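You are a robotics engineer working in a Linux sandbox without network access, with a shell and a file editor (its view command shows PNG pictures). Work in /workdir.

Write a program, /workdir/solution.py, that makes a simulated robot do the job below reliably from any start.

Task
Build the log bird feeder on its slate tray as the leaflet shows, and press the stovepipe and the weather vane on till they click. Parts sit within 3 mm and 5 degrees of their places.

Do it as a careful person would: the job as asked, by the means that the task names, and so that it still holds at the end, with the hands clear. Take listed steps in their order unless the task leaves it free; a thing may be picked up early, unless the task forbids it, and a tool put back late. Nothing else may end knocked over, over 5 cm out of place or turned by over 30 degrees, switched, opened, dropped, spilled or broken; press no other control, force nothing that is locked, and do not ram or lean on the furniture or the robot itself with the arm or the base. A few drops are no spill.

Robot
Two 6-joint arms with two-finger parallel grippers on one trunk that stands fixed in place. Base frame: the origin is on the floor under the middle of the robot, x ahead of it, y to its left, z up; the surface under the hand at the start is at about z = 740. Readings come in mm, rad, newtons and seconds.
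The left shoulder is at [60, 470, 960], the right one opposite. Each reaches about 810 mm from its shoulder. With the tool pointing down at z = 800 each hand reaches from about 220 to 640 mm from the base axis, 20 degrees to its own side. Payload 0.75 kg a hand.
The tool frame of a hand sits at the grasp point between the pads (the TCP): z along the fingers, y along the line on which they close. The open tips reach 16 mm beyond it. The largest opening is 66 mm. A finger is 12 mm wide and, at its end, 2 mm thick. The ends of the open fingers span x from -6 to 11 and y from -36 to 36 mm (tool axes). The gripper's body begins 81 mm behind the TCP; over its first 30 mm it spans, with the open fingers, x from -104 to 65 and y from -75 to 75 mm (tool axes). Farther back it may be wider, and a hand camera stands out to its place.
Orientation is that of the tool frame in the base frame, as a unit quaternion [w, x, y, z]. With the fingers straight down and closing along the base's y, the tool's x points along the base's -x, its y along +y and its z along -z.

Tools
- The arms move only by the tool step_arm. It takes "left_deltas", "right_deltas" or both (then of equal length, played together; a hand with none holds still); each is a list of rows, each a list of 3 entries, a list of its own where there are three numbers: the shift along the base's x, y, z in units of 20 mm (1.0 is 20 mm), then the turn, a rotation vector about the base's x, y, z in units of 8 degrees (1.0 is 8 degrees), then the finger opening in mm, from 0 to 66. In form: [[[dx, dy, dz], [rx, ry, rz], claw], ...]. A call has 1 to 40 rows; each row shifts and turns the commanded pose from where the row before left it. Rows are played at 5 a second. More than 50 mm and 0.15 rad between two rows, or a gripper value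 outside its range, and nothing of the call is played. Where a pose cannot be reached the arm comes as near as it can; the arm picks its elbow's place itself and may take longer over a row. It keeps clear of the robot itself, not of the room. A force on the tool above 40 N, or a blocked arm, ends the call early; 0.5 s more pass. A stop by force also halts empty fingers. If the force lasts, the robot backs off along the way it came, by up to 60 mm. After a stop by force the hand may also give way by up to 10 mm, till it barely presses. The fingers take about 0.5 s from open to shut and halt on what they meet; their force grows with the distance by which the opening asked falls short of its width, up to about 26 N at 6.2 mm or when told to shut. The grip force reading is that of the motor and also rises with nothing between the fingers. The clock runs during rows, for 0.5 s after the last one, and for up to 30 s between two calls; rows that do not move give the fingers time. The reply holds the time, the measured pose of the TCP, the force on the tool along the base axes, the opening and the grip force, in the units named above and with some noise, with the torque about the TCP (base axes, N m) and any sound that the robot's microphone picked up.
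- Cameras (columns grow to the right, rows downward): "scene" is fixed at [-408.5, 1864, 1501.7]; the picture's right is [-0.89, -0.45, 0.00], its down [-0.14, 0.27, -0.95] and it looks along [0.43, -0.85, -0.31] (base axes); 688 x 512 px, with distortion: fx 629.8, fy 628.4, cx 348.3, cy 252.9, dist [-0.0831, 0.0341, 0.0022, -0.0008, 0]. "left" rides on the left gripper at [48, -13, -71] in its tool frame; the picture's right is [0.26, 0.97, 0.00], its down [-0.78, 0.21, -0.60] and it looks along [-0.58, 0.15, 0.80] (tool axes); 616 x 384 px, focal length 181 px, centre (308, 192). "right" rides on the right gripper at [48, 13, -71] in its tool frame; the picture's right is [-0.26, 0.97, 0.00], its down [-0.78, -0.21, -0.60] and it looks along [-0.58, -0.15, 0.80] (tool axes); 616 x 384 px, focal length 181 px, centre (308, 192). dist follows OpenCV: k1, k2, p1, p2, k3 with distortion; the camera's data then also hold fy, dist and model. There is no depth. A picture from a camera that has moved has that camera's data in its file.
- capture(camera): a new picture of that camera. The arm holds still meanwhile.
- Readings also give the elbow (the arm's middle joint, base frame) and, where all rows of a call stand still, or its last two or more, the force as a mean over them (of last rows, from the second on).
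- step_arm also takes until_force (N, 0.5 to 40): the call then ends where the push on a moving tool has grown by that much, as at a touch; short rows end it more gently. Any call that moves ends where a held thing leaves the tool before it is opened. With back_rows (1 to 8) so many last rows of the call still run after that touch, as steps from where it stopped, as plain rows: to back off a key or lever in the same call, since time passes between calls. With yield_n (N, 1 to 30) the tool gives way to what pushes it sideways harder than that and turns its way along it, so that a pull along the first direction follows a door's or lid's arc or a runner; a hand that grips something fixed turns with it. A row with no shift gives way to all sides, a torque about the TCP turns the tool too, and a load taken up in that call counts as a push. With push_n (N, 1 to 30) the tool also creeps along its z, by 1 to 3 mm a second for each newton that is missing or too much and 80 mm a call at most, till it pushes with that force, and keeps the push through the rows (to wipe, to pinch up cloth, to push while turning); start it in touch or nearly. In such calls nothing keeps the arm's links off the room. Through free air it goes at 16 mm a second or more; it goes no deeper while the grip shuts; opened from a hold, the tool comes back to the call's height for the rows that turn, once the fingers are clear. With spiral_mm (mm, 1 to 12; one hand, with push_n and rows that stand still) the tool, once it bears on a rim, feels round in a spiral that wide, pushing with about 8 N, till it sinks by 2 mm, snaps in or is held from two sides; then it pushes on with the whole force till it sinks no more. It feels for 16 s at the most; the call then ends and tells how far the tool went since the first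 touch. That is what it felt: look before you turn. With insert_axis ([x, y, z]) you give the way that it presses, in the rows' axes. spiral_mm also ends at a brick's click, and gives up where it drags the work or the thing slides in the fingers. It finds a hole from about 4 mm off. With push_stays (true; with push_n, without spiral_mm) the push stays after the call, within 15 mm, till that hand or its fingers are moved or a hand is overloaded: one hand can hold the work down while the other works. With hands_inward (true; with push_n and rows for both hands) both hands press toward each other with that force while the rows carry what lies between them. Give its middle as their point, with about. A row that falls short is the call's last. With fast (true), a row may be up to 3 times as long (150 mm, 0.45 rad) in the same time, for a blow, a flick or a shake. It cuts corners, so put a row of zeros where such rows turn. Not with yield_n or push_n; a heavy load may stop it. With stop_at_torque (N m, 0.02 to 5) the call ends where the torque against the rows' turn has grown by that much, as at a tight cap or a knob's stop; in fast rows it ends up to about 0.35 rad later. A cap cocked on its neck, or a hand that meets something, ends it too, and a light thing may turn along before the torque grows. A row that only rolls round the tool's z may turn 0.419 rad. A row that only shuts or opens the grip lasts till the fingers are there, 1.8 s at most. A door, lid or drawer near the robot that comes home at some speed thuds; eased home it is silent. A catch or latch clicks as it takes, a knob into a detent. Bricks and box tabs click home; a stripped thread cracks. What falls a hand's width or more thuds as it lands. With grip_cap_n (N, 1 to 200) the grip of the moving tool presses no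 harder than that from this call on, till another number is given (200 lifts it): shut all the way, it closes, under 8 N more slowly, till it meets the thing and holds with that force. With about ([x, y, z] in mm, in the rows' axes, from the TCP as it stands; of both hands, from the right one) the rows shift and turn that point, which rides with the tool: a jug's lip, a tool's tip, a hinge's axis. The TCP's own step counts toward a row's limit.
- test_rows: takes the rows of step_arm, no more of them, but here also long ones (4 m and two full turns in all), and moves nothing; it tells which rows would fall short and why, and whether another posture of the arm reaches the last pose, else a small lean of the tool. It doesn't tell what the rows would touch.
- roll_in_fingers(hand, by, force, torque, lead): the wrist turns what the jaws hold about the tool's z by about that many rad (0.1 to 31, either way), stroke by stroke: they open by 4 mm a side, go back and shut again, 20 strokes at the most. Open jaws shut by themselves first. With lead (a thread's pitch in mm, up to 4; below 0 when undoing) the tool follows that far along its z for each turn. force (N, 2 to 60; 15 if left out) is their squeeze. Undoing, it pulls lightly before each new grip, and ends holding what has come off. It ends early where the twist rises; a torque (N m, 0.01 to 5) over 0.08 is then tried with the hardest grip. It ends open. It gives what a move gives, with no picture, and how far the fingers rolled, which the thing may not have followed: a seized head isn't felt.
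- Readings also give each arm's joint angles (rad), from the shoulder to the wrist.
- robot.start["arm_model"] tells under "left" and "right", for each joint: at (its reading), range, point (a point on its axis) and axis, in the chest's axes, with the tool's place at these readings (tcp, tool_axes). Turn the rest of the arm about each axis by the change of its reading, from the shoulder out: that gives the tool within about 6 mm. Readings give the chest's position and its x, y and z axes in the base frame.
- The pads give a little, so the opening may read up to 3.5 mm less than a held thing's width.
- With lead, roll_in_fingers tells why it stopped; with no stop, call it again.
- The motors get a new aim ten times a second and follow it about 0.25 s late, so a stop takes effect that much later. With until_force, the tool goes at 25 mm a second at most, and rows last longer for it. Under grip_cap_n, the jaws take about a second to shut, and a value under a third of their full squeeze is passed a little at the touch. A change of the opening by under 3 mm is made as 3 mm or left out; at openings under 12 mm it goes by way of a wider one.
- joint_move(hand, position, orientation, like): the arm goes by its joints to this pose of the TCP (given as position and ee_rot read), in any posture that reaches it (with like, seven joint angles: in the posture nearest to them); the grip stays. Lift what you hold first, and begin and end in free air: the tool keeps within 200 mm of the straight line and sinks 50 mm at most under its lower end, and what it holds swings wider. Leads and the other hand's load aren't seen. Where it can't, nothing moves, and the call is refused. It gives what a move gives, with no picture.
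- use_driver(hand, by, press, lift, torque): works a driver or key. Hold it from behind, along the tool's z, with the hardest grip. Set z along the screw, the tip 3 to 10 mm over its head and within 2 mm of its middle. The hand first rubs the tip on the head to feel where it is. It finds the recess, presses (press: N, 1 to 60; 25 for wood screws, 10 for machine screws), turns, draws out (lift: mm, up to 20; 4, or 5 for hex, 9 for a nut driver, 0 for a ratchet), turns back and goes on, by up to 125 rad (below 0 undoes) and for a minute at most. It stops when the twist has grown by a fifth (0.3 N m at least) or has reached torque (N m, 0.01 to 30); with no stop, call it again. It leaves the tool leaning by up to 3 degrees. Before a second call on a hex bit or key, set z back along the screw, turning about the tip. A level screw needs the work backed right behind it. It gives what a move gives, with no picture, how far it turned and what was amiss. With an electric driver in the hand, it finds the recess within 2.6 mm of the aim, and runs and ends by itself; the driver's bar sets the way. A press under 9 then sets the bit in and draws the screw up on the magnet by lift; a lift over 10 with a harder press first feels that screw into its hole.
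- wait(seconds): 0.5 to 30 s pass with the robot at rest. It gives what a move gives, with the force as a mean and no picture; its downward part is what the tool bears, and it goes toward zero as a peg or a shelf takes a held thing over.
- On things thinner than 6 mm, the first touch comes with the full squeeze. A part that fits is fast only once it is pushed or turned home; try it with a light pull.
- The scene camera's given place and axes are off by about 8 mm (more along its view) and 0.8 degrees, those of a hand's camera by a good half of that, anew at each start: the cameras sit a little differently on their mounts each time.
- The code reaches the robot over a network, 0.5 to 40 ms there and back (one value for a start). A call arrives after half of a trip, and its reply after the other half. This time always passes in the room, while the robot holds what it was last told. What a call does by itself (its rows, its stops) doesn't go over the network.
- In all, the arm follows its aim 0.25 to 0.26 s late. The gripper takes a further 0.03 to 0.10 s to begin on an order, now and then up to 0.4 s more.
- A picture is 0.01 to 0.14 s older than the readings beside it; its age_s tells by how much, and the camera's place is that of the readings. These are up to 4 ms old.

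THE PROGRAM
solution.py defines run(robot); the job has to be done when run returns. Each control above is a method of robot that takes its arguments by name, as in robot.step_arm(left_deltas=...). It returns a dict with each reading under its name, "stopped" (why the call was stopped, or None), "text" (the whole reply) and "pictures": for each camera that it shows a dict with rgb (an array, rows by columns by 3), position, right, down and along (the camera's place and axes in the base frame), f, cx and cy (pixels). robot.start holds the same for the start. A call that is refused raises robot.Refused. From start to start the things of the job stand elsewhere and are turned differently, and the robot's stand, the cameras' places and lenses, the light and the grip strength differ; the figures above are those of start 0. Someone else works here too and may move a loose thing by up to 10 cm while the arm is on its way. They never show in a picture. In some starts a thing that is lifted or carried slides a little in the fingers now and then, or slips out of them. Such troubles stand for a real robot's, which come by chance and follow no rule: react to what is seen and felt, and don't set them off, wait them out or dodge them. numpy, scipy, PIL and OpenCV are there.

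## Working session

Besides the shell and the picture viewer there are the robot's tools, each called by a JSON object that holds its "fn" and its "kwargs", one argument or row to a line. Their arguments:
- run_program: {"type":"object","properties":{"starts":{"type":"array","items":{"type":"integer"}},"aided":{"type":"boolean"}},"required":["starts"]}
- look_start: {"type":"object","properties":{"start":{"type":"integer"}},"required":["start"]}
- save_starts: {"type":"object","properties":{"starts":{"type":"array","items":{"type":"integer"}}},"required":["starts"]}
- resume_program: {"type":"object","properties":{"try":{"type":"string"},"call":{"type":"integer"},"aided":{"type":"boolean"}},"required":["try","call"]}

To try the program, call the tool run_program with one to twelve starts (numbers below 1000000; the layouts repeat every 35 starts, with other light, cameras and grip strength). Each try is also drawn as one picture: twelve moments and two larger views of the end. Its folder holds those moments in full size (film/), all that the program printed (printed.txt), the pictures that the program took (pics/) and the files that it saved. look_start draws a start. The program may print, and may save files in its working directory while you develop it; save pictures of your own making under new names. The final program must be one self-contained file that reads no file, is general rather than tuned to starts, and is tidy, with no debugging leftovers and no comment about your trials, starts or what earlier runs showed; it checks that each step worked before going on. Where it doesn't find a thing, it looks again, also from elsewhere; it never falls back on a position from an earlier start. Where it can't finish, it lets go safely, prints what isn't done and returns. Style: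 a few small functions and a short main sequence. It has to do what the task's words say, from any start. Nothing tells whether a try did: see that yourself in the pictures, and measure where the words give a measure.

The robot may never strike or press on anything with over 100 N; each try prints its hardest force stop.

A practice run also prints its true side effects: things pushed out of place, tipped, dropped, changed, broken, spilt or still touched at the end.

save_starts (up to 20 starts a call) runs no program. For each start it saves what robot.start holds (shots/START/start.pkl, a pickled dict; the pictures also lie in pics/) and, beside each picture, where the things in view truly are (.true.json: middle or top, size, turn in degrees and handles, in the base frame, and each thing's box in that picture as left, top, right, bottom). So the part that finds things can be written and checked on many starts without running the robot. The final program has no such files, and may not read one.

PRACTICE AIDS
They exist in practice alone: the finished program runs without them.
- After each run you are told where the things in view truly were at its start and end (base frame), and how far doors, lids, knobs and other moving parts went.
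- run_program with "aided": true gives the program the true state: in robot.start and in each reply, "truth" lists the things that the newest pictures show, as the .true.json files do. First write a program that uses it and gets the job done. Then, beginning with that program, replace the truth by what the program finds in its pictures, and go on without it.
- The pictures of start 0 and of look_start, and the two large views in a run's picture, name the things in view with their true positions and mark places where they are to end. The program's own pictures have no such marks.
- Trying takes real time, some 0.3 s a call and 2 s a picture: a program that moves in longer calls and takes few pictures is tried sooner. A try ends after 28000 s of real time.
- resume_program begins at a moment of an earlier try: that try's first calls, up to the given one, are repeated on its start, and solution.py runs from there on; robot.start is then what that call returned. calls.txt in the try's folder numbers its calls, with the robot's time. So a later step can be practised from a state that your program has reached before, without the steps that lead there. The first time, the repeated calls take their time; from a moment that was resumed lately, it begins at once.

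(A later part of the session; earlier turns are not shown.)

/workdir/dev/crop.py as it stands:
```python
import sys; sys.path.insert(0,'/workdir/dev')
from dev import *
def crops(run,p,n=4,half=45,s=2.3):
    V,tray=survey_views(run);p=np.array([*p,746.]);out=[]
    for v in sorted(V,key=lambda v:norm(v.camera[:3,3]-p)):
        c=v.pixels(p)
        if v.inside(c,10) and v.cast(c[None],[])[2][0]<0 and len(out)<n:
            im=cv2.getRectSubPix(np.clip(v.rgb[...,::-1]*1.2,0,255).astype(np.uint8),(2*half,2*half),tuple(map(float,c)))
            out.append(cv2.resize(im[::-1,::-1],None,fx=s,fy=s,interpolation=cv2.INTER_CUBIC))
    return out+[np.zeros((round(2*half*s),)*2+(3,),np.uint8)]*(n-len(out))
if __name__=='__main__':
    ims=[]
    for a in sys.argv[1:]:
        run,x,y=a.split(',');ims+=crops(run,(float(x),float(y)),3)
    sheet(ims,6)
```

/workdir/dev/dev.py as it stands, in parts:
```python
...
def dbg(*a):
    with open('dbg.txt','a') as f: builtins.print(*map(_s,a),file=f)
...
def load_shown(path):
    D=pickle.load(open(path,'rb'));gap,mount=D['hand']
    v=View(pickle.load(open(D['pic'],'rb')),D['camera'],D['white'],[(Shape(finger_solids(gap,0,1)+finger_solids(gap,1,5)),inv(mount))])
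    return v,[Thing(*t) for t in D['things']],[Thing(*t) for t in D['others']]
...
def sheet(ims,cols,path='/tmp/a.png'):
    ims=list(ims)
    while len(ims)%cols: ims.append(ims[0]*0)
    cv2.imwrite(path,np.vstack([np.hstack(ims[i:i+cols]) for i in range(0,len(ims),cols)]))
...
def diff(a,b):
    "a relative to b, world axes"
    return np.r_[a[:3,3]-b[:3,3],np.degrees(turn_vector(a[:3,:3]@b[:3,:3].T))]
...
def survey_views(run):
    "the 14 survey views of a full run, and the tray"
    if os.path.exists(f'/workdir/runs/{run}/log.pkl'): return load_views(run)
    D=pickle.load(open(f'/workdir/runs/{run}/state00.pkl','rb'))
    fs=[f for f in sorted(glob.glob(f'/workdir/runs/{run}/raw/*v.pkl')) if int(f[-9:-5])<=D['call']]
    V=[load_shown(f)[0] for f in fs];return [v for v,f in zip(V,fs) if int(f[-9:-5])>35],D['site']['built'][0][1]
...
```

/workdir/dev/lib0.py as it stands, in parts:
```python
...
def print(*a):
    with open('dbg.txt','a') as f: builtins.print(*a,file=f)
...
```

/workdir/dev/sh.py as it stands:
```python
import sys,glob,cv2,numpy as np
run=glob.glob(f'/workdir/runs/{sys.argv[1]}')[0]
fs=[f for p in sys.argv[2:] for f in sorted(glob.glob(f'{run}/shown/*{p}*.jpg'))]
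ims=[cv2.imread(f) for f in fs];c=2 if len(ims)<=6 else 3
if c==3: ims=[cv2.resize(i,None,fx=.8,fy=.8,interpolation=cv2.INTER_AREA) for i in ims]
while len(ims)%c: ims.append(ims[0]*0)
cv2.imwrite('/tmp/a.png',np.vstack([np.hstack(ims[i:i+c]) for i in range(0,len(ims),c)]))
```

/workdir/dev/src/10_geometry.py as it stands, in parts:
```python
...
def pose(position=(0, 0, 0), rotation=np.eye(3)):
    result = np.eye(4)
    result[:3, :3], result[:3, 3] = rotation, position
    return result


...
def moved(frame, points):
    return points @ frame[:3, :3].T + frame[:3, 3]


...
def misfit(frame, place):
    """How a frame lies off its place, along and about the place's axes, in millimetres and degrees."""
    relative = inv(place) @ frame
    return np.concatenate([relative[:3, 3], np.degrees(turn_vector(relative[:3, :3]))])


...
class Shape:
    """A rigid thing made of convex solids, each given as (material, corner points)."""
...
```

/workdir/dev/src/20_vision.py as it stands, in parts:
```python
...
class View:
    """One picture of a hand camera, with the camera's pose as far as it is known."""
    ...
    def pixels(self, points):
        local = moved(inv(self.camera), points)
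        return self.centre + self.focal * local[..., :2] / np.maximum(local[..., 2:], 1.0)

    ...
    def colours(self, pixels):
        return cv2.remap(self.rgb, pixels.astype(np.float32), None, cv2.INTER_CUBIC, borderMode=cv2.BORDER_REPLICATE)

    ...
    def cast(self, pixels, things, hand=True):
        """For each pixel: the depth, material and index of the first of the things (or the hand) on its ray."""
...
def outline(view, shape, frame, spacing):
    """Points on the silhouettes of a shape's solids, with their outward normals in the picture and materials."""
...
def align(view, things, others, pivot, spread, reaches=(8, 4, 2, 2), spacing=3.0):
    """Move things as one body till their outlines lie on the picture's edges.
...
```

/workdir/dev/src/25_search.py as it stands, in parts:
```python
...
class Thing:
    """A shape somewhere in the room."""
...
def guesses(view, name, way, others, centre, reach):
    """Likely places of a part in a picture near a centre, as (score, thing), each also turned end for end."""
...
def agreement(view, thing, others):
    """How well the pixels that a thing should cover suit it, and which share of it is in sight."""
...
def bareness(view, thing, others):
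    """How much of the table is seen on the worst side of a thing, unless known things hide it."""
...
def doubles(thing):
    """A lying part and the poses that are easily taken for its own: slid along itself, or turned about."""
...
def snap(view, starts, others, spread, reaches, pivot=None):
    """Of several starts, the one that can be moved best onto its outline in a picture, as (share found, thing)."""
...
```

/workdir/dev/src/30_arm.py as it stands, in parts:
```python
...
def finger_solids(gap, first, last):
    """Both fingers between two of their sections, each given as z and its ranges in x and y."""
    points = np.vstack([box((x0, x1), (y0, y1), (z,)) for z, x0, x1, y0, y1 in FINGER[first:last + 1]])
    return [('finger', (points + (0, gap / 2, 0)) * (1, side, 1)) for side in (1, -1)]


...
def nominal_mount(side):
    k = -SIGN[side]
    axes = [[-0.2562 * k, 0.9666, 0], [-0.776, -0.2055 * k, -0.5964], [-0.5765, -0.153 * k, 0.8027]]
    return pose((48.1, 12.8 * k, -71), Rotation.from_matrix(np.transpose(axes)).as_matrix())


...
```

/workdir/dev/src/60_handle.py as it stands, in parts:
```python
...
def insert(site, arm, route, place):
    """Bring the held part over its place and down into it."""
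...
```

```bash
cd /workdir; sed -n '/^STEP 0 /,$p' runs/029_start20/dbg.txt | head -12 | cut -c1-150; grep -B12 -A3 "\[268\]" runs/029_start20/dbg.txt | cut -c1-420; ls runs/029_start20/shown | grep jpg | head -4; sed -n '/^STEP 15 /,/^STEP 16/p' runs/029_start26/dbg.txt | cut -c1-110 | awk '!/thread/ || ($2%3==0)' | head -90
```

```text
STEP 0 perch call 94 t 230 cpu 37
  start perch [343.6 30.3 744.2] right cost 0.2 grasp 0.1 direct
    look 0.87 [2.8 0.1 -0.2 0.0 0.2 0.9]
      settle [0.1 -0.8 -6.4]
      settle [-0.1 -1.2 -6.4]
      settle [-0.6 -1.6 -6.2]
    gap 10.80 [-5.5 -0.6 -5.2 0.1 -1.6 0.1]
    load 0.03 [-4.9 -0.5 1.4 -0.0 0.1 -0.3]
  SETBACK the perch was taken badly
   search perch 1 ((0.75 (346.00 30.00)) (0.26 (604.00 89.00)))
  start perch [346.2 29.6 743.3] right cost 0.3 grasp 0.1 direct
    look 0.74 [2.4 -1.0 0.5 0.0 0.1 -0.3]
      settle [0.1 -2.0 -6.8]
      settle [-0.3 -2.4 -6.8]
      settle [-0.3 -2.4 -6.7]
    gap 10.90 [-7.0 1.4 -5.7 0.5 -1.4 -0.2]
    load 0.02 [-0.1 1.1 0.0 0.5 -0.1 -0.0]
  SETBACK the perch was taken badly
   search perch 1 ((0.77 (370.00 17.00)) (0.28 (611.00 -45.00)))
  start perch [369.5 16.7 744.0] right cost 0.3 grasp 0.1 direct
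    look 0.68 [-0.6 4.2 0.2 0.1 0.1 -0.4]
      settle [-0.8 -1.6 -6.4]
      settle [-1.0 -1.9 -6.4]
      settle [-1.1 -1.9 -6.3]
      [268] stopped=stopped in row 1 (right hand): the force on the tool passed its limit at 40 N (the readings are from after the stop); the commanded pose is now the measured one stops so far=1, the hardest at 40 N stopped in row 1 (right hand)=the force on the tool passed its limit at 40 N (the readings are 
  SETBACK stopped in row 1 (right hand): the force on the tool passed its limit at 40 N (the readings are from after the stop); the commanded pose is now the measured one
      [269] stops so far=1, the hardest at 40 N
      [270] stops so far=1, the hardest at 40 N
0097_pick.jpg
0104_load.jpg
0115_pick.jpg
0122_load.jpg
STEP 15 red gable call 648 t 1585 cpu 99
  start red gable [434.4 -263.4 749.9] right cost 0.0 grasp 0.0 direct
    look 0.79 [-1.3 -0.7 1.1 -0.3 -0.0 -0.3]
      settle [-0.7 -0.3 -0.3]
    gap 11.20 [-0.1 -0.6 0.2 0.0 -0.0 -0.6]
    load 0.87 [0.0 -0.7 -0.7 -0.0 -0.3 -0.2]
    load 0.81 [0.1 0.1 -0.1 -0.3 -0.1 -0.4]
    sight 0.81 [1.1 -2.1 -1.5 0.3 0.3 -0.0]
    load 0.77 [-0.0 -0.2 0.0 0.4 0.2 0.4]
    sight 0.85 [-0.0 -0.1 0.0 0.1 0.1 -0.1]
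      thread 0 [0.0 0.0 -6.0] [1.5 0.4 1.3]
      thread 3 [-3.3 -1.2 -10.5] [1.4 0.7 1.2]
      thread 6 [-5.9 -3.9 -12.0] [0.1 1.0 1.2]
      thread 9 [-4.3 -4.6 -12.0] [-0.7 1.0 1.0]
      thread 12 [-4.5 -9.0 -12.0] [-2.5 1.7 0.2]
      thread 15 [4.9 -11.0 -12.0] [-2.1 1.6 -0.1]
      thread 18 [4.2 -12.0 -12.0] [-1.9 1.8 -0.3]
      thread 21 [12.0 -10.6 -12.0] [0.4 1.5 -0.6]
      thread 24 [4.6 -12.0 -12.0] [0.5 2.1 -1.0]
      thread 27 [9.9 -11.2 -12.0] [0.1 1.9 -1.3]
  SETBACK the red gable did not go on
    load 0.75 [0.8 -0.2 -1.4 2.0 -2.0 1.4]
    sight 0.86 [0.1 -0.7 -1.7 0.4 0.3 0.0]
    load 0.68 [0.1 -0.1 -0.1 -0.0 -0.0 0.0]
    sight 0.86 [0.2 0.1 0.3 0.0 0.1 -0.0]
      thread 0 [0.0 0.0 -6.0] [0.8 -0.1 1.7]
      thread 3 [-2.6 -0.4 -10.5] [2.1 0.6 1.0]
      thread 6 [-6.2 -2.9 -12.0] [0.5 1.1 1.3]
      thread 9 [-5.3 -3.8 -12.0] [-0.2 1.0 1.3]
      thread 12 [-6.6 -7.5 -12.0] [-2.5 -0.6 1.1]
      thread 15 [2.0 -1.7 -12.0] [2.0 -0.5 0.5]
      thread 18 [-6.7 -2.6 -12.0] [0.0 -0.2 0.3]
      thread 21 [-1.0 -1.1 -12.0] [1.0 -0.4 0.0]
      thread 24 [-9.4 -0.6 -12.0] [0.7 0.2 -0.0]
      thread 27 [-3.2 -1.3 -12.0] [-0.8 -0.9 -0.5]
  SETBACK the red gable did not go on
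  stage [543.1 -264.3 751.8] 149.65
    load 0.83 [0.1 0.5 -2.2 -1.4 -2.1 -1.7]
      settle [-0.8 1.0 -0.6]
  start red gable [544.0 -265.4 751.8] right cost 0.0 grasp 0.0 direct
    look 0.82 [-0.5 1.0 -0.8 -0.1 0.2 0.6]
      settle [0.3 -0.1 0.5]
    gap 11.20 [-0.2 -0.3 0.8 0.0 0.1 -0.4]
    load 0.87 [-0.6 -0.4 -0.6 0.3 0.1 0.1]
    load 0.77 [0.2 -0.5 0.0 0.6 0.0 0.9]
    sight 0.86 [0.4 -0.6 -1.3 0.4 0.3 -0.0]
    load 0.77 [0.1 -0.1 -0.1 0.2 -0.1 0.1]
    sight 0.82 [-0.2 -0.0 -0.0 0.0 0.1 -0.1]
      thread 0 [0.0 0.0 -6.0] [1.4 -2.2 1.2]
      thread 3 [-4.2 1.3 -10.5] [2.2 1.1 1.0]
      thread 6 [-7.8 -2.1 -12.0] [0.1 1.3 0.8]
      thread 9 [-4.0 -2.4 -12.0] [-1.9 0.8 0.4]
      thread 12 [-2.8 -6.3 -12.0] [-1.5 1.2 0.3]
      thread 15 [4.1 -6.7 -12.0] [-1.3 0.8 0.1]
      thread 18 [1.4 -10.1 -12.0] [-0.8 0.9 0.2]
      thread 21 [9.0 -9.9 -12.0] [2.6 -2.6 0.1]
      thread 24 [-3.3 -4.5 -12.0] [2.5 -2.8 0.0]
      thread 27 [-1.5 0.6 -12.0] [2.3 -2.2 -0.3]
  SETBACK the red gable did not go on
    load 0.74 [0.2 0.1 -1.9 0.6 -1.2 -0.3]
    sight 0.88 [0.3 -0.6 -1.4 0.4 0.3 0.0]
    load 0.71 [0.2 0.0 -0.1 -0.1 -0.1 -0.0]
    sight 0.84 [-0.0 0.1 -0.1 0.0 0.1 -0.0]
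      thread 0 [0.0 0.0 -6.0] [3.0 -2.1 1.4]
      thread 3 [-6.1 3.3 -10.5] [3.0 -0.1 1.2]
      thread 6 [-11.2 2.3 -12.0] [0.9 0.3 1.5]
      thread 9 [-11.5 3.2 -12.0] [0.3 0.2 1.3]
    load 0.79 [0.3 0.2 -0.9 -2.9 -1.4 -0.8]
    sight 0.84 [0.3 -0.1 -0.1 0.1 0.1 0.1]
    threaded [-0.2 -2.3 -4.8 4.4 -0.9 0.0]
      lower [-1.8 1.2 1.3 0.4 -0.4 0.4]
    sight 0.79 [0.5 -0.2 -1.1 0.3 0.4 0.3]
    inspect 0.72 [-0.4 -0.3 -1.3 0.3 -0.2 0.4]
STEP 16 roof call 790 t 2338 cpu 112
```

```bash
cd /workdir; python dev/sh.py 029_start20 0097_pick 0104_load; cp /tmp/a.png /tmp/b.png; ls runs/029_start26/shown | grep jpg | awk -F_ '$1>648 && $1<790' | xargs; head -1 runs/029_start20/dbg.txt; python - <<'E'
import sys; sys.path.insert(0,'/workdir/dev')
from dev import *
for r in sorted(glob.glob('/workdir/runs/029*')):
    D=pickle.load(open(r+'/state00.pkl','rb'))
    for a in D['arms']: print(r[-8:],a['side'],misfit(a['mount'],nominal_mount(a['side'])),np.degrees(a['offsets']),a['white'])
E
```

```text
0650_pick.jpg 0654_load.jpg 0656_load.jpg 0656_sight.jpg 0658_load.jpg 0658_sight.jpg 0690_load.jpg 0690_sight.jpg 0692_load.jpg 0692_sight.jpg 0725_load.jpg 0730_pick.jpg 0734_load.jpg 0737_load.jpg 0737_sight.jpg 0739_load.jpg 0739_sight.jpg 0771_load.jpg 0771_sight.jpg 0773_load.jpg 0773_sight.jpg 0785_load.jpg 0785_sight.jpg
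calibrated 14 [505.5 50.6 754.0] 0.75 ([0.9 0.0 -0.0 -1.1 1.2 -1.9] [0.3 -1.2 1.3 -0.3 -1.3 -0.6])
9_start1 left [-2.37 -3.1  -2.64 -0.5  -0.44 -0.08] [ 0.03 -0.02 -0.02  0.93  1.85  0.49] [174.39 168.27 152.5 ]
9_start1 right [-0.41  3.46  4.04 -0.05 -0.09  0.39] [-1.12 -0.02  0.05  3.31  0.94  1.06] [158.59 146.2  127.83]
_start10 left [-1.62  3.24 -5.8  -0.03 -0.   -0.63] [ 0.69 -0.09 -0.09 -2.87 -0.36 -2.44] [116.15 112.66  99.78]
_start10 right [ 5.35  0.72  2.85  0.09  0.04 -0.07] [-1.01 -0.17  0.52  1.38  0.63 -0.44] [119.55 113.31  97.57]
_start20 left [ 3.49 -2.54  3.77 -0.19  0.25  0.49] [ 0.86  0.   -0.01 -1.14  1.22 -1.94] [131.6  119.33 100.36]
_start20 right [ 3.14 -1.91 -0.26 -0.16  0.4  -0.68] [ 0.29 -1.17  1.28 -0.27 -1.27 -0.65] [162.31 147.32 126.04]
_start26 left [ 0.81 -2.98 -7.32 -0.24  0.14 -0.42] [-0.91  0.15  0.11  1.73 -1.88 -0.77] [122.16 120.45 109.18]
_start26 right [  0.03   0.73 -10.87   0.2    0.19   0.33] [-0.21  0.07 -0.27  0.05  0.22 -1.41] [172.97 166.66 145.58]
```

View /tmp/b.png

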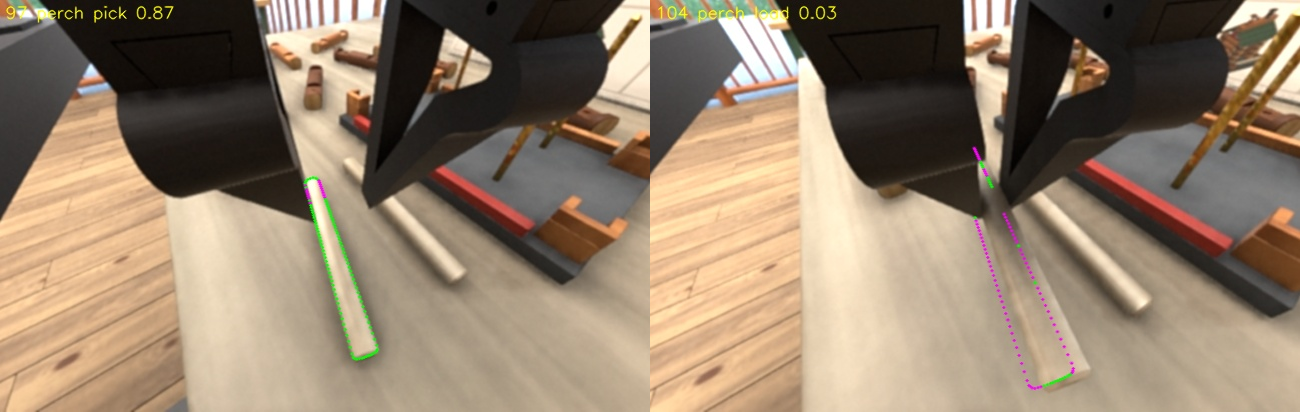

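```bash
cd /workdir; cat > /tmp/t.py <<'E'
import sys; sys.path.insert(0,'/workdir/dev')
from dev import *
for f in sorted(glob.glob('/workdir/runs/029_start20/shown/*_pick.pkl')):
    v,T,O=load_shown(f)
    B=[O[0]]
    m,found=align(v,B,O[1:],pose(T[0].heart),(4,4,6,1,1,1),(12,8,4,2,2))
    if found>.3: print(f[-13:],T[0].name,T[0].heart,'%.2f'%found,diff(m@pose(T[0].heart),pose(T[0].heart)), v.camera[:3,3])
E
python /tmp/t.py; sed -n '/^STEP 12 /,/^STEP 13/p' runs/029_start20/dbg.txt | cut -c1-110; grep -c . runs/029_start20/dbg.txt; grep -h -B1 "^    gap" runs/029*/dbg.txt | grep settle | awk '{print $NF}' | tr -d ']' | sort -n | xargs
```

```text
0097_pick.pkl perch [344.41  33.08 743.96] 0.92 [ 1.87  1.75 -1.32  0.23  0.21  0.  ] [306.46 -34.51 873.99]
0115_pick.pkl perch [347.83  31.71 743.83] 0.91 [ 1.62  1.6  -1.14  0.28  0.25  0.04] [311.68 -35.84 872.61]
0133_pick.pkl perch [349.97  31.41 743.88] 0.93 [ 1.74  1.82 -1.24  0.26  0.24  0.03] [313.79 -36.24 873.02]
0151_pick.pkl perch [352.11  31.24 743.5 ] 0.89 [ 1.33  1.83 -1.22  0.17  0.3  -0.  ] [314.94 -48.07 874.41]
0155_pick.pkl perch [352.26  31.37 743.4 ] 0.92 [ 1.45  1.93 -1.17  0.26  0.26  0.02] [319.13 -34.19 873.68]
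0173_pick.pkl perch [355.69  29.71 743.48] 0.96 [ 1.48  1.83 -1.27  0.2   0.21 -0.  ] [321.91 -39.71 875.13]
0191_pick.pkl perch [358.53  28.01 743.79] 0.92 [ 1.32  1.91 -0.99  0.25  0.24 -0.09] [325.22 -41.12 874.84]
0209_pick.pkl perch [360.66  24.35 744.34] 0.93 [ 1.22  1.92 -1.22  0.2   0.17 -0.02] [330.24 -45.16 872.55]
0227_pick.pkl perch [364.74  21.74 744.13] 0.94 [ 1.1   1.91 -1.3   0.16  0.17 -0.  ] [333.94 -49.57 874.13]
0245_pick.pkl perch [368.44  21.62 743.48] 0.92 [ 1.06  1.96 -1.04  0.1   0.25 -0.05] [338.36 -50.01 872.96]
0263_pick.pkl perch [365.3   16.69 744.12] 0.96 [-3.99  0.39 -1.22  0.27 -0.85 -0.13] [387.6   30.27 889.32]
0273_pick.pkl perch [368.07  21.85 744.39] 0.88 [ 0.89  1.63 -0.68  0.14  0.31  0.04] [340.34 -52.68 876.51]
0283_pick.pkl perch [364.94  22.08 743.47] 0.98 [-3.77  0.34 -1.56  0.33 -0.95 -0.08] [386.59  34.22 895.52]
0305_pick.pkl perch [507.36 -45.24 782.12] 0.91 [ 1.73 -4.36 -0.56  0.43 -0.52  0.47] [441.34 -81.17 909.15]
0324_pick.pkl perch [508.12 -46.42 787.44] 0.89 [-0.53 -3.9  -0.69  0.45 -0.49  0.02] [441.32 -80.38 909.86]
0342_pick.pkl perch [398.5   33.53 744.19] 0.81 [ 0.67 -1.29 -1.3   0.35  0.23  0.21] [406.21  12.48 889.89]
0364_pick.pkl perch [506.69 143.27 788.17] 0.90 [-1.12 -0.79 -0.56 -0.06 -0.45  0.02] [464.47 158.34 916.88]
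0371_pick.pkl perch [498.36 142.03 785.24] 0.91 [-0.8  -1.98 -0.18 -0.06 -0.44 -0.09] [465.17 156.98 927.36]
0379_pick.pkl perch [496.   141.6  781.27] 0.92 [-0.85 -1.77 -0.1   0.03 -0.43 -0.09] [456.35 156.54 923.01]
0401_pick.pkl perch [507.86 141.08 788.46] 0.91 [ 0.22 -0.26 -0.5  -0.05 -0.46 -0.12] [465.47 156.97 915.9 ]
0410_pick.pkl perch [502.1  139.99 783.11] 0.91 [ 0.29 -0.93 -0.48 -0.06 -0.45 -0.17] [465.76 155.91 927.19]
0417_pick.pkl perch [507.76 137.19 780.19] 0.91 [ 0.92 -3.91  0.28  0.05 -0.42 -0.28] [460.75 154.31 920.45]
0482_pick.pkl long log [386.28 398.29 751.76] 0.82 [ 0.91  0.87 -0.09 -0.39  0.17  0.14] [379.09 411.61 893.65]
0544_pick.pkl short log [581.51 306.9  751.85] 0.98 [ 0.71  0.88 -0.04 -0.49 -0.02  0.2 ] [560.58 369.44 872.74]
0655_pick.pkl short log [457.56 253.58 751.7 ] 0.64 [-0.1   0.56 -1.05  0.25 -0.57  0.5 ] [488.94 282.58 885.94]
0679_pick.pkl short log [317.73 170.77 750.89] 0.89 [-0.16  3.38  0.04  0.45 -0.25 -0.09] [311.64 186.26 894.45]
0703_pick.pkl long log [312.43 -35.69 749.39] 1.00 [ 0.37  1.86 -1.49 -0.51  0.46 -0.26] [340.72  -6.39 886.4 ]
0776_pick.pkl short log [656.28 228.5  752.07] 0.97 [ 0.59 -0.4  -0.34 -0.03  0.01  0.13] [639.11 210.62 892.14]
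0791_pick.pkl short log [370.77   6.42 751.17] 0.65 [-1.65  1.44  1.42 -0.04 -0.5  -0.13] [ 366.27 -112.09  838.29]
STEP 12 short log call 774 t 1498 cpu 99
  start short log [656.7 228.3 752.1] left cost 10.0 grasp 2.1 staged
      [775] stops so far=2, the hardest at 48 N
    look 0.99 [0.1 0.5 -0.1 0.0 0.1 0.2]
      [777] stops so far=2, the hardest at 48 N
      settle [-2.4 0.8 0.8]
      [778] stops so far=2, the hardest at 48 N
      settle [-0.6 1.0 -1.6]
      [779] stops so far=2, the hardest at 48 N
      settle [-1.0 1.2 -1.9]
      [780] stops so far=2, the hardest at 48 N
      [781] stops so far=2, the hardest at 48 N
    gap 22.60 [1.6 -0.8 -2.0 0.0 0.3 0.5]
      [782] stops so far=2, the hardest at 48 N
    load 0.98 [-0.4 2.4 -3.9 13.1 0.1 3.1]
  stage [369.5 6.0 751.8] 95.58
      [784] stops so far=2, the hardest at 48 N
    load 0.96 [0.0 0.0 0.0 0.3 -0.0 0.1]
      [786] stops so far=2, the hardest at 48 N
      settle [-0.5 1.2 1.1]
      [787] stops so far=2, the hardest at 48 N
      [788] stops so far=2, the hardest at 48 N
  start short log [370.0 4.7 751.8] right cost 1.7 grasp 0.7 direct
      [789] stops so far=2, the hardest at 48 N
      [790] stops so far=2, the hardest at 48 N
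    look 0.90 [1.6 -1.0 -0.6 -0.1 0.2 -0.4]
      [792] stops so far=2, the hardest at 48 N
      settle [-2.2 2.2 -3.3]
      [793] stops so far=2, the hardest at 48 N
      settle [-2.4 1.4 -3.2]
      [794] stops so far=2, the hardest at 48 N
      settle [-2.9 0.4 -3.5]
      [795] stops so far=2, the hardest at 48 N
      [796] stops so far=2, the hardest at 48 N
    gap 22.50 [-3.2 -0.9 -1.4 0.6 -0.7 -0.2]
      [797] stops so far=2, the hardest at 48 N
    load 0.83 [-2.7 -4.4 1.2 -0.6 0.3 0.1]
      [799] stops so far=2, the hardest at 48 N
    load 0.84 [0.0 -0.3 0.0 -1.0 -0.0 0.9]
    sight 0.60 [3.7 -5.3 0.8 0.7 0.0 0.8]
      [801] stops so far=2, the hardest at 48 N
    load 0.87 [0.0 0.0 0.1 0.2 0.0 -0.1]
    sight 0.65 [-0.8 -0.1 0.2 -0.0 0.4 -0.2]
      [803] stops so far=2, the hardest at 48 N
      thread 0 [0.0 0.0 -6.0] [3.1 -0.1 0.3]
      [804] stops so far=2, the hardest at 48 N
      thread 1 [-2.2 0.1 -7.5] [3.4 0.1 -0.1]
      [805] stops so far=2, the hardest at 48 N
      thread 2 [-4.5 0.0 -9.0] [-2.3 -0.4 -0.6]
      [806] stops so far=2, the hardest at 48 N
      thread 3 [-2.9 0.3 -10.5] [-1.6 1.5 -5.1]
    load 0.78 [-0.6 0.4 0.1 1.0 1.8 -1.0]
    sight 0.66 [-0.1 0.5 -1.9 -0.3 -0.1 0.1]
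    threaded [-1.0 -0.6 -2.8 -0.5 1.7 0.1]
      [808] stops so far=2, the hardest at 48 N
      lower [-0.4 0.8 1.6 0.5 -0.0 0.0]
      [809] stops so far=2, the hardest at 48 N
      [810] stops so far=2, the hardest at 48 N
      [811] stops so far=2, the hardest at 48 N
    sight 0.69 [-1.6 2.6 -0.3 0.1 0.2 -0.4]
    inspect 0.81 [-1.0 -0.4 -0.1 -0.8 -0.6 0.3]
STEP 13 short log call 812 t 1590 cpu 105
1308
-6.9 -6.8 -6.7 -6.6 -6.4 -6.4 -6.2 -6.2 -5.8 -4.0 -3.3 -2.5 -1.6 -1.5 -1.4 -1.4 -1.4 -1.3 -1.2 -1.1 -1.0 -0.9 -0.8 -0.8 -0.7 -0.6 -0.6 -0.5 -0.5 -0.5 -0.5 -0.4 -0.4 -0.3 -0.3 -0.2 -0.1 -0.1 -0.1 -0.1 -0.0 0.0 0.0 0.2 0.2 0.2 0.2 0.3 0.3 0.5 0.6 0.6 0.6 0.6 0.7 0.7 0.7 0.8 0.8 0.8 0.8 0.9 1.0 1.4 1.7
```

```bash
cd /workdir; cat > /tmp/t.py <<'E'
import sys; sys.path.insert(0,'/workdir/dev')
from dev import *
ims=[]
for f in ('029_start20/shown/0097_pick','029_start20/shown/0283_pick','029_start20/shown/0791_pick','029_start20/shown/0342_pick'):
    v,T,O=load_shown(f'/workdir/runs/{f}.pkl');gap,mount=pickle.load(open(f'/workdir/runs/{f}.pkl','rb'))['hand']
    tool=v.camera@inv(mount);v.hand=()
    tips,roots=([(Shape(finger_solids(gap,*s)),tool)] for s in ((0,1),(1,5)))
    m,found=align(v,tips,roots,v.camera,(5,5,10,.15,.15,.3),(8,4,2,2),spacing=2);print(f,gap,found,misfit(m@v.camera,v.camera))
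    c=v.pixels(moved(tool,TIPS));im=cv2.resize(np.clip(v.rgb[...,::-1]*1.5,0,255).astype(np.uint8),None,fx=4,fy=4,interpolation=cv2.INTER_CUBIC)
    for p in v.pixels(np.vstack([outline(v,*t,2)[0] for t in tips])): cv2.circle(im,tuple(((p+.5)*4-.5).astype(int)),1,(0,255,0),-1)
    x,y=(c*4).astype(int);ims.append(im[y-200:y+200,x-300:x+300][::-1,::-1])
sheet(ims,2)
E
python /tmp/t.py
```

```text
029_start20/shown/0097_pick 24.4 0.9189054581656491 [-2.01 -1.66  5.92 -0.04  0.02 -0.24]
029_start20/shown/0283_pick 23.8 0.9180556403976885 [-2.19 -1.96  6.7  -0.06  0.02 -0.44]
029_start20/shown/0791_pick 34.9 0.84330459034062 [-2.04 -1.78  5.87 -0.06  0.03 -0.19]
029_start20/shown/0342_pick 24.3 0.9440786968429725 [ 0.05 -0.31  0.15 -0.13 -0.04  0.01]
```

View /tmp/a.png

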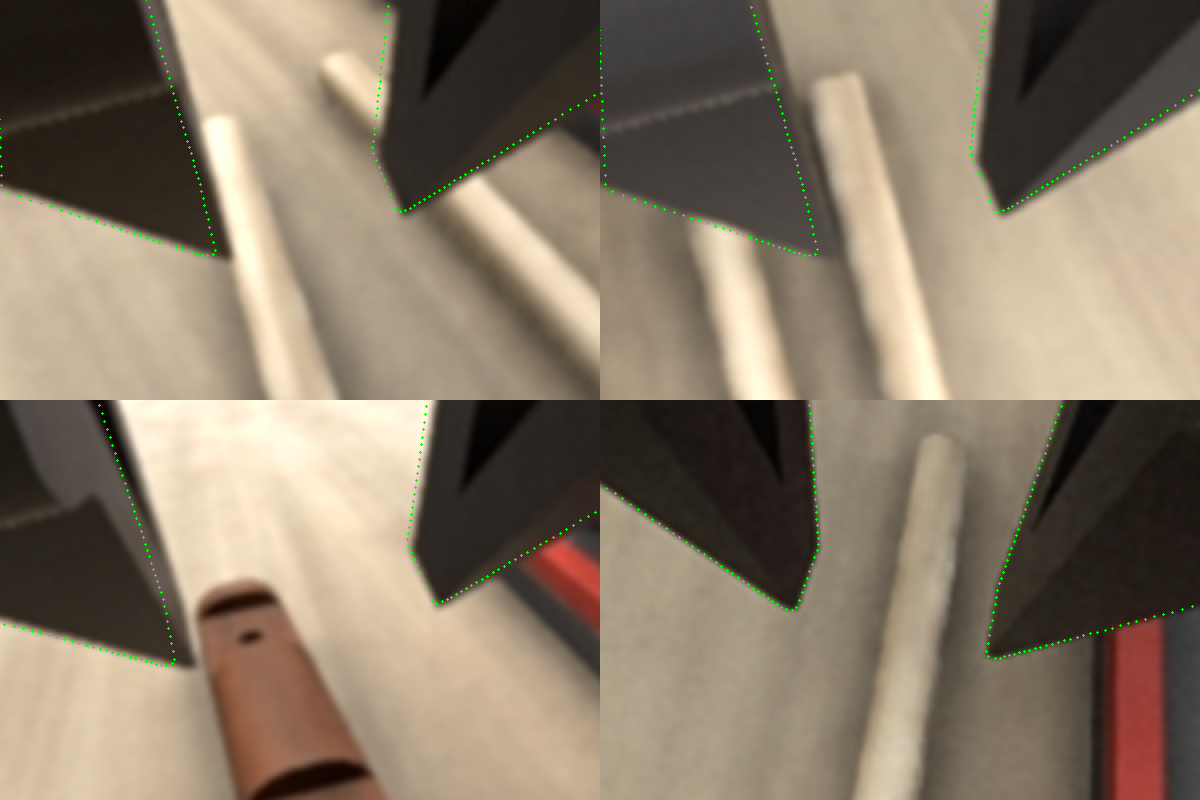

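```bash
cd /workdir; cat > /tmp/t.py <<'E'
import sys; sys.path.insert(0,'/workdir/dev')
from dev import *
def est(pic,side,white,gap):
    tips, roots = ([(Shape(finger_solids(gap, *span)), np.eye(4))] for span in ((0, 1), (1, 5)))
    out=[]
    for along in (0, -10, 10, 20):
        camera = nominal_mount(side) @ pose((0, 0, along))
        motion, found = align(View(pic, camera, white), tips, roots, camera,(5, 5, 10, 0.15, 0.15, 0.3), (30, 16, 8, 4, 2), spacing=2)
        out.append((found,misfit(inv(motion)@camera,nominal_mount(side))))
    return max(out,key=merit)
for r in ('029_start20','029_start26','029_start10'):
    D=pickle.load(open(f'/workdir/runs/{r}/state00.pkl','rb'))
    for a in D['arms']:
        print(r,a['side'],misfit(a['mount'],nominal_mount(a['side'])))
        S=[pickle.load(open(f,'rb')) for f in sorted(glob.glob(f'/workdir/runs/{r}/raw/*v.pkl'))];S=[s for s in S if s['side']==a['side']]
        for s in S[:7]+[s for s in S if s['hand'][0]<50][:2]:
            f,m=est(pickle.load(open(s['pic'],'rb')),a['side'],a['white'],s['hand'][0]);print('    gap %.0f %.2f'%(s['hand'][0],f),m)
E
python /tmp/t.py; ls runs/029_start20/pics | head -5
```

```text
029_start20 left [ 3.49 -2.54  3.77 -0.19  0.25  0.49]
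    gap 66 0.95 [ 3.79 -2.18  3.88  0.06  0.05  0.44]
    gap 66 0.96 [ 3.78 -2.16  3.81  0.06  0.06  0.46]
    gap 66 0.94 [ 3.9  -2.07  3.61  0.04  0.04  0.53]
    gap 66 1.00 [ 3.79 -2.17  3.76  0.03  0.08  0.5 ]
    gap 66 1.00 [ 3.85 -2.16  3.76  0.04  0.06  0.51]
    gap 66 0.97 [ 3.84 -2.12  3.71  0.04  0.06  0.5 ]
    gap 66 0.96 [ 3.9  -2.11  3.58  0.02  0.02  0.48]
    gap 24 0.92 [ 3.73 -2.16  3.8   0.05  0.08  0.38]
    gap 11 0.89 [ 3.6  -5.02 16.45  0.07  0.04 -0.02]
029_start20 right [ 3.14 -1.91 -0.26 -0.16  0.4  -0.68]
    gap 66 0.85 [ 3.53 -1.77 -0.4  -0.12  0.1  -0.89]
    gap 66 0.88 [ 5.89 -0.   -6.52 -0.03 -0.04 -0.12]
    gap 66 0.88 [ 5.82  0.1  -6.74 -0.04 -0.02 -0.08]
    gap 66 0.86 [ 5.88  0.02 -6.67 -0.05 -0.03 -0.05]
    gap 66 0.81 [ 5.88  0.03 -6.7  -0.03 -0.04 -0.08]
    gap 66 0.83 [ 5.9   0.18 -6.64  0.03 -0.05 -0.15]
    gap 66 0.79 [ 3.57 -1.81 -0.32 -0.12  0.12 -0.89]
    gap 24 0.88 [ 5.82 -0.11 -6.08 -0.02 -0.01 -0.21]
    gap 11 0.71 [ 4.29 -4.8  14.83 -0.03 -0.03 -0.12]
029_start26 left [ 0.81 -2.98 -7.32 -0.24  0.14 -0.42]
    gap 66 0.99 [ 0.98 -2.44 -7.26  0.04  0.05 -0.42]
    gap 66 0.98 [ 0.94 -2.34 -7.37  0.05  0.06 -0.34]
    gap 66 0.91 [ 1.12 -2.32 -7.47  0.04  0.   -0.33]
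    gap 66 1.00 [ 1.05 -2.4  -7.33  0.04  0.02 -0.37]
    gap 66 0.99 [ 1.   -2.44 -7.37  0.03  0.06 -0.4 ]
    gap 66 0.91 [ 1.08 -2.34 -7.44  0.05  0.03 -0.38]
    gap 66 0.99 [ 1.01 -2.35 -7.37  0.05  0.05 -0.33]
    gap 23 0.94 [ 1.12 -2.41 -6.89  0.07  0.01 -0.16]
    gap 11 0.98 [ 1.09 -2.27 -7.65  0.04 -0.01 -0.05]
029_start26 right [  0.03   0.73 -10.87   0.2    0.19   0.33]
    gap 66 0.95 [  0.36   0.45 -10.61   0.13   0.01   0.24]
    gap 66 0.99 [  0.45   0.5  -10.76   0.12  -0.     0.25]
    gap 66 0.90 [  0.35   0.47 -10.6    0.08  -0.02   0.23]
    gap 66 0.95 [  0.48   0.5  -10.6    0.13  -0.01   0.27]
    gap 66 0.91 [  0.45   0.45 -10.8    0.09  -0.01   0.31]
    gap 66 0.97 [  0.39   0.54 -10.74   0.1    0.     0.28]
    gap 66 0.94 [  0.37   0.48 -10.84   0.08  -0.01   0.26]
    gap 24 0.98 [ 0.27  0.18 -9.66  0.08 -0.02  0.17]
    gap 11 0.95 [ 0.44 -0.34 -7.32  0.05 -0.03  0.25]
029_start10 left [-1.62  3.24 -5.8  -0.03 -0.   -0.63]
    gap 66 0.95 [-1.79  3.35 -5.7   0.06  0.04 -0.46]
    gap 66 0.93 [-1.73  3.35 -5.8   0.04  0.02 -0.47]
    gap 66 0.82 [-1.64  3.42 -5.78  0.06  0.   -0.42]
    gap 66 0.92 [-1.7   3.36 -5.69  0.06  0.02 -0.43]
    gap 66 0.94 [-1.68  3.4  -5.66  0.08  0.02 -0.44]
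    gap 66 0.90 [-1.72  3.42 -5.88  0.04  0.03 -0.43]
    gap 66 0.94 [-1.67  3.35 -5.75  0.04  0.01 -0.48]
029_start10 right [ 5.35  0.72  2.85  0.09  0.04 -0.07]
    gap 66 0.88 [ 5.33  0.64  2.92  0.05  0.07 -0.09]
    gap 66 0.88 [ 5.38  0.67  2.95  0.09  0.04 -0.07]
    gap 66 0.90 [ 5.38  0.71  2.92  0.09  0.01 -0.12]
    gap 66 0.90 [ 5.45  0.67  3.02  0.11  0.03 -0.06]
    gap 66 0.86 [ 5.38  0.71  2.75  0.1   0.05 -0.02]
    gap 66 0.89 [ 5.37  0.83  2.88  0.12  0.05 -0.15]
    gap 66 0.87 [ 5.36  0.71  2.82  0.09  0.02 -0.12]
    gap 24 0.89 [5.24 0.76 2.77 0.09 0.08 0.09]
    gap 11 0.73 [5.35 0.67 3.35 0.13 0.03 0.12]
000_left.json
000_left.png
000_right.json
000_right.png
000_scene.json
```

```bash
cd /workdir; python dev/crop.py 029_start26,681,-393 029_start20,664,-91; cp /tmp/a.png /tmp/b.png; python dev/sh.py 029_start26 0658_load 0692_load 0739_load 0785_load; cat dev/t_find.py dev/t_pipe.py
```

```text
import sys; sys.path.insert(0,'/workdir/dev')
from dev import *
from multiprocessing import Pool
def one(run):
    V,tray=survey_views(run);known=[Thing('tray',tray)];s=int(run.split('start')[1]);T=all_truth(s);t0=time.time();out=[]
    for name,n in KIT.items():
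        R=find(V,name,known,n+1);known+=[t for q,t in R[:n]]
        for k,(q,t) in enumerate(R):
            d=min([norm(G[:2,3]-t.frame[:2,3]) for nn,G in T if nn==name]+[99])
            if 'log' in name and k<4: continue
            out.append((name[:4]+':' if k==(4 if 'log' in name else 0) else '|' if k==n else '')+f"{q*100:.0f}"+('' if d<12 else f"<{d:.0f}>" if d<25 else f"@{t.heart[0]:.0f},{t.heart[1]:.0f}" if name in('perch','pipe') else '?' if name in ('long log','short log') else ''))
    pickle.dump([(t.name,t.frame) for t in known],open(f'/workdir/dev/layout{s%35}.pkl','wb'))
    return f"{run[4:]} {round(time.time()-t0)}s "+' '.join(out)
if __name__=='__main__':
    with Pool(2) as p: print('\n'.join(p.map(one,sys.argv[1:])))
import sys; sys.path.insert(0,'/workdir/dev')
from dev import *
name=sys.argv[1];ims=[]
for run in sys.argv[2:]:
    V,tray=survey_views(run);s=int(run.split('start')[1])
    L=[Thing(*t) for t in pickle.load(open(f'/workdir/dev/layout{s%35}.pkl','rb'))];p=[t for t in L if t.name==name][0];O=[t for t in L if t is not p]
    vs=[v for v in sorted(V,key=lambda v:norm(v.camera[:3,3]-p.heart)) if agreement(v,p,O)[1]>.8][:2]
    for v in (vs*2)[:2]:
        q,t=fit(v,[p],O,reaches=(8,4,2,2));c=v.pixels(t.heart);x0,y0=int(np.clip(c[0]-30,0,556)),int(np.clip(c[1]-30,0,324))
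        ims.append(draw(v,[t],O,s=5,roi=(x0,y0,x0+60,y0+60),gain=1.6,text='%d q%.2f a%.2f b%.2f'%(s,q,agreement(v,t,O)[0],bareness(v,t,O))))
sheet(ims,4)
```

View /tmp/b.png

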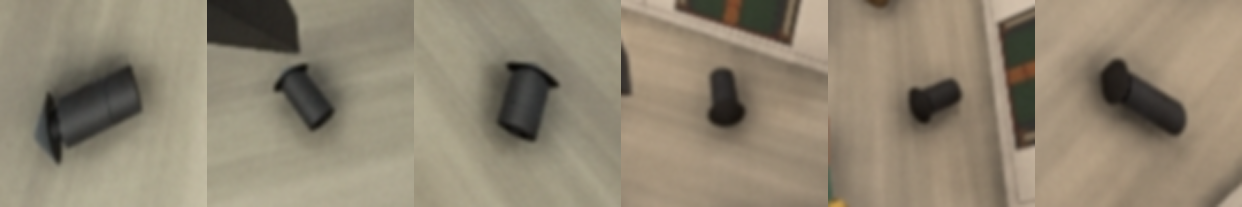

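View /tmp/a.png

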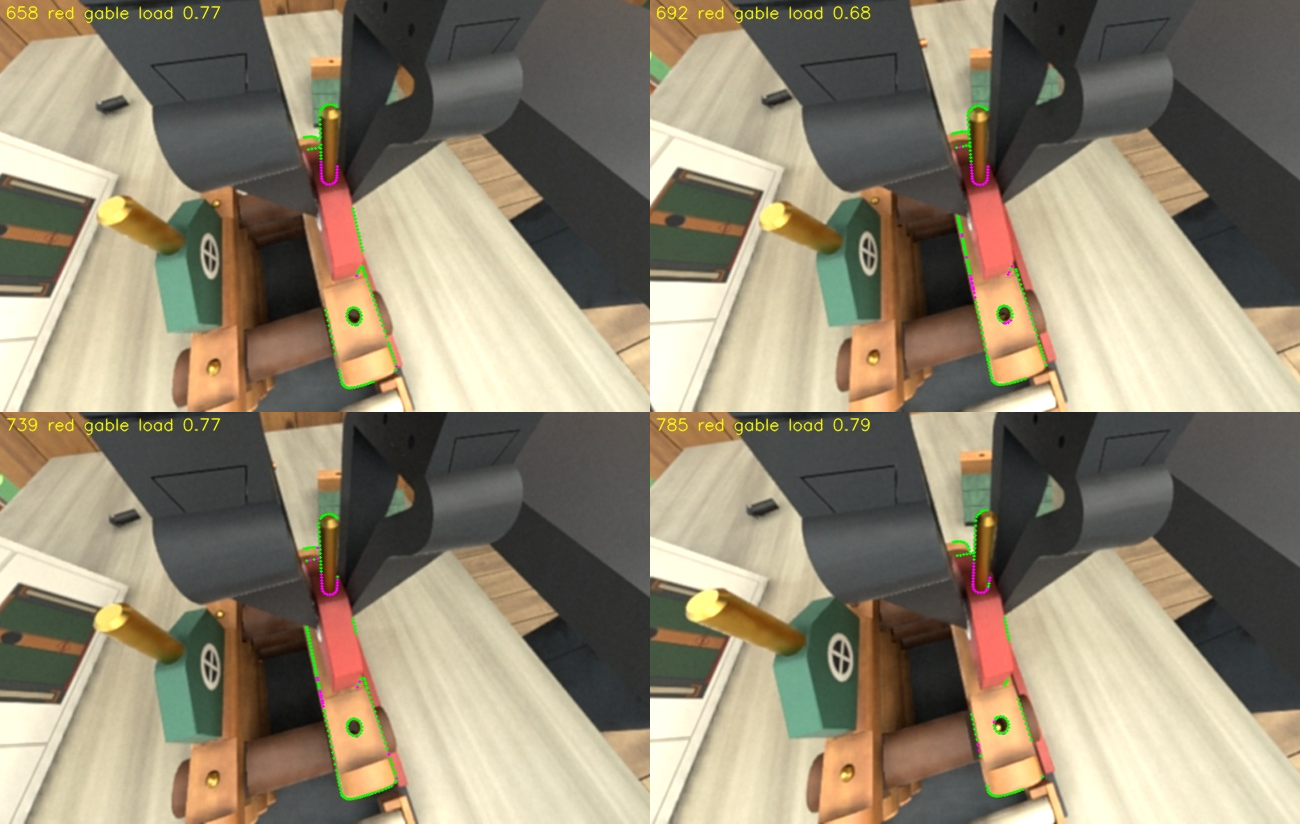

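```bash
cd /workdir; cat > /tmp/t.py <<'E'
import sys; sys.path.insert(0,'/workdir/dev')
from dev import *
for run in ('029_start26','029_start20','029_start1','029_start10'):
    V,tray=survey_views(run);D=pickle.load(open(f'/workdir/runs/{run}/state00.pkl','rb'));L=[Thing(*t) for t in D['site']['built']+D['site']['loose']]
    p=[t for t in L if t.name=='pipe'][0];O=[t for t in L if t is not p]
    for v in [v for v in sorted(V[:14],key=lambda v:norm(v.camera[:3,3]-p.heart)) if agreement(v,p,O)[1]>.6][:4]:
        f,t=snap(v,doubles(p),O,(5,5,2,.5,.5,8),(8,4,2,2));G=[round(float(s),2) for s,g in guesses(v,'pipe',0,O,v.camera[:3,3],300) if norm(g.heart-p.heart)<25]
        px=v.pixels(t.heart)+np.random.default_rng(0).uniform(-15,15,(600,2));px=px[v.cast(px,[t],False)[2]==0];c=v.colours(px[None])[0]
        r,g,b=np.log((c+4)/(v.white+4)).T
        print(run[4:],'d%.0f found %.2f agree %.2f bare %.2f'%(norm(v.camera[:3,3]-p.heart),f,agreement(v,t,O)[0],bareness(v,t,O)),G,np.percentile([r-g,b-g,g],[15,50,85],axis=1).T.ravel())
E
python /tmp/t.py; python - <<'E'
import glob,re
for f in sorted(glob.glob('/workdir/runs/02[39]*/dbg.txt')):
    out=[];n=None
    for l in open(f):
        if l.startswith('STEP'): name=l.split()[2][0]+l.split()[3][0]
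        if 'thread 0 ' in l: n=0;e0=l.split('[')[-1].strip()[:-1].split()[:2]
        elif re.match(r'\s+thread \d',l): n+=1
        elif n is not None and 'stops so far' not in l: out.append(f'{name}{n}({",".join(e0)})');n=None
    print(f[14:26],' '.join(out))
E
```

```text
start26 d277 found 0.61 agree 0.97 bare 1.00 [0.53, 0.52, 0.45, 0.39] [-0.05 -0.03 -0.    0.01  0.09  0.11 -1.46 -1.21 -0.99]
start26 d314 found 0.64 agree 0.96 bare 1.00 [0.55, 0.52] [-0.05 -0.03 -0.    0.03  0.09  0.12 -1.48 -1.27 -1.02]
start26 d318 found 0.87 agree 1.00 bare 1.00 [0.65, 0.59, 0.54, 0.53] [-0.05 -0.04 -0.01  0.02  0.09  0.11 -1.46 -1.12 -0.91]
start26 d503 found 0.97 agree 0.98 bare 1.00 [] [-0.06 -0.03 -0.01 -0.01  0.03  0.1  -1.5  -1.13 -0.7 ]
start20 d284 found 0.70 agree 0.94 bare 1.00 [0.61, 0.61] [-0.02  0.01  0.04 -0.02  0.02  0.11 -1.69 -1.28 -0.81]
start20 d347 found 0.85 agree 0.94 bare 1.00 [0.8, 0.71] [-0.05 -0.01  0.02 -0.02  0.06  0.13 -1.56 -1.08 -0.81]
start20 d377 found 0.71 agree 0.96 bare 1.00 [0.76, 0.71, 0.42, 0.17] [-0.04  0.01  0.04 -0.01  0.05  0.11 -1.74 -1.46 -1.13]
start20 d419 found 0.15 agree 0.60 bare 0.76 [0.66, 0.65] [-0.03  0.01  0.03 -0.02  0.05  0.1  -1.55 -1.25 -0.22]
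start1 d278 found 0.66 agree 0.88 bare 1.00 [0.87, 0.87] [-0.02  0.    0.05 -0.03  0.02  0.11 -1.84 -1.42 -1.03]
start10 d257 found 0.66 agree 0.96 bare 1.00 [0.97, 0.97] [-0.08 -0.05 -0.03  0.08  0.12  0.15 -1.06 -0.9  -0.69]
start10 d290 found 0.67 agree 0.90 bare 1.00 [0.9, 0.89] [-0.05 -0.02  0.01 -0.01  0.06  0.12 -1.23 -0.88 -0.71]
start10 d467 found 0.61 agree 0.89 bare 1.00 [] [-0.03 -0.    0.03 -0.01  0.06  0.11 -1.55 -1.15 -0.99]
start10 d752 found 1.00 agree 0.86 bare 1.00 [] [-0.03 -0.01  0.01 -0.01  0.02  0.07 -1.37 -0.92 -0.33]
023_start0/d ll2(2.2,-0.4) ll3(1.3,0.1) sl4(2.4,1.5) sl3(3.1,-3.5) ll4(4.2,-1.2) ll1(2.6,-1.7) sl2(0.7,-2.2) sl3(1.8,-1.2) ll12(4.4,-0.6) ll6(2.4,-2.0) sl6(1.8,-0.7) sl0(-0.3,1.4) gg3(0.6,1.9) rg2(0.9,2.5) rc1(3.2,0.1)
023_start15/ ll0(-0.2,0.5) ll1(-1.8,-1.8) sl2(-0.7,-2.3) sl1(-1.1,-1.1) ll2(-1.1,0.8) ll3(0.2,-1.3) sl1(-0.6,1.4) sl1(0.9,1.0) ll2(-0.4,1.4) ll8(0.3,-0.9) ll5(3.7,0.5) ll16(3.8,-0.0) sl13(-0.3,-0.9) sl2(2.4,1.2) gg2(4.3,0.5) rg9(3.3,-1.0) rc1(-0.1,0.5)
029_start1/d 
029_start10/ 
029_start20/ ll10(2.2,-1.2) ll9(1.8,0.6) sl9(0.4,-0.6) sl24(2.1,-2.1) ll14(2.4,-0.4) ll6(2.9,-1.2) sl3(2.0,-2.6) sl5(3.5,-0.7) ll16(3.9,-1.5) ll17(2.2,-2.8) sl3(3.1,-0.1)
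029_start26/ ll0(-0.9,-0.0) ll9(2.0,2.7) sl0(-0.6,1.0) sl0(-1.2,-0.4) ll4(2.2,-0.8) ll10(2.1,-1.9) sl5(0.2,0.2) sl10(1.2,-1.3) ll11(2.8,-3.7) ll27(0.8,-1.2) ll4(2.2,-0.5) sl14(2.0,-0.5) sl10(-0.5,-1.6) gg23(4.3,-0.4) rg27(1.5,0.4) rg27(0.8,-0.1) rg27(1.4,-2.2) rg10(3.0,-2.1) rc0(-1.5,0.1)
```

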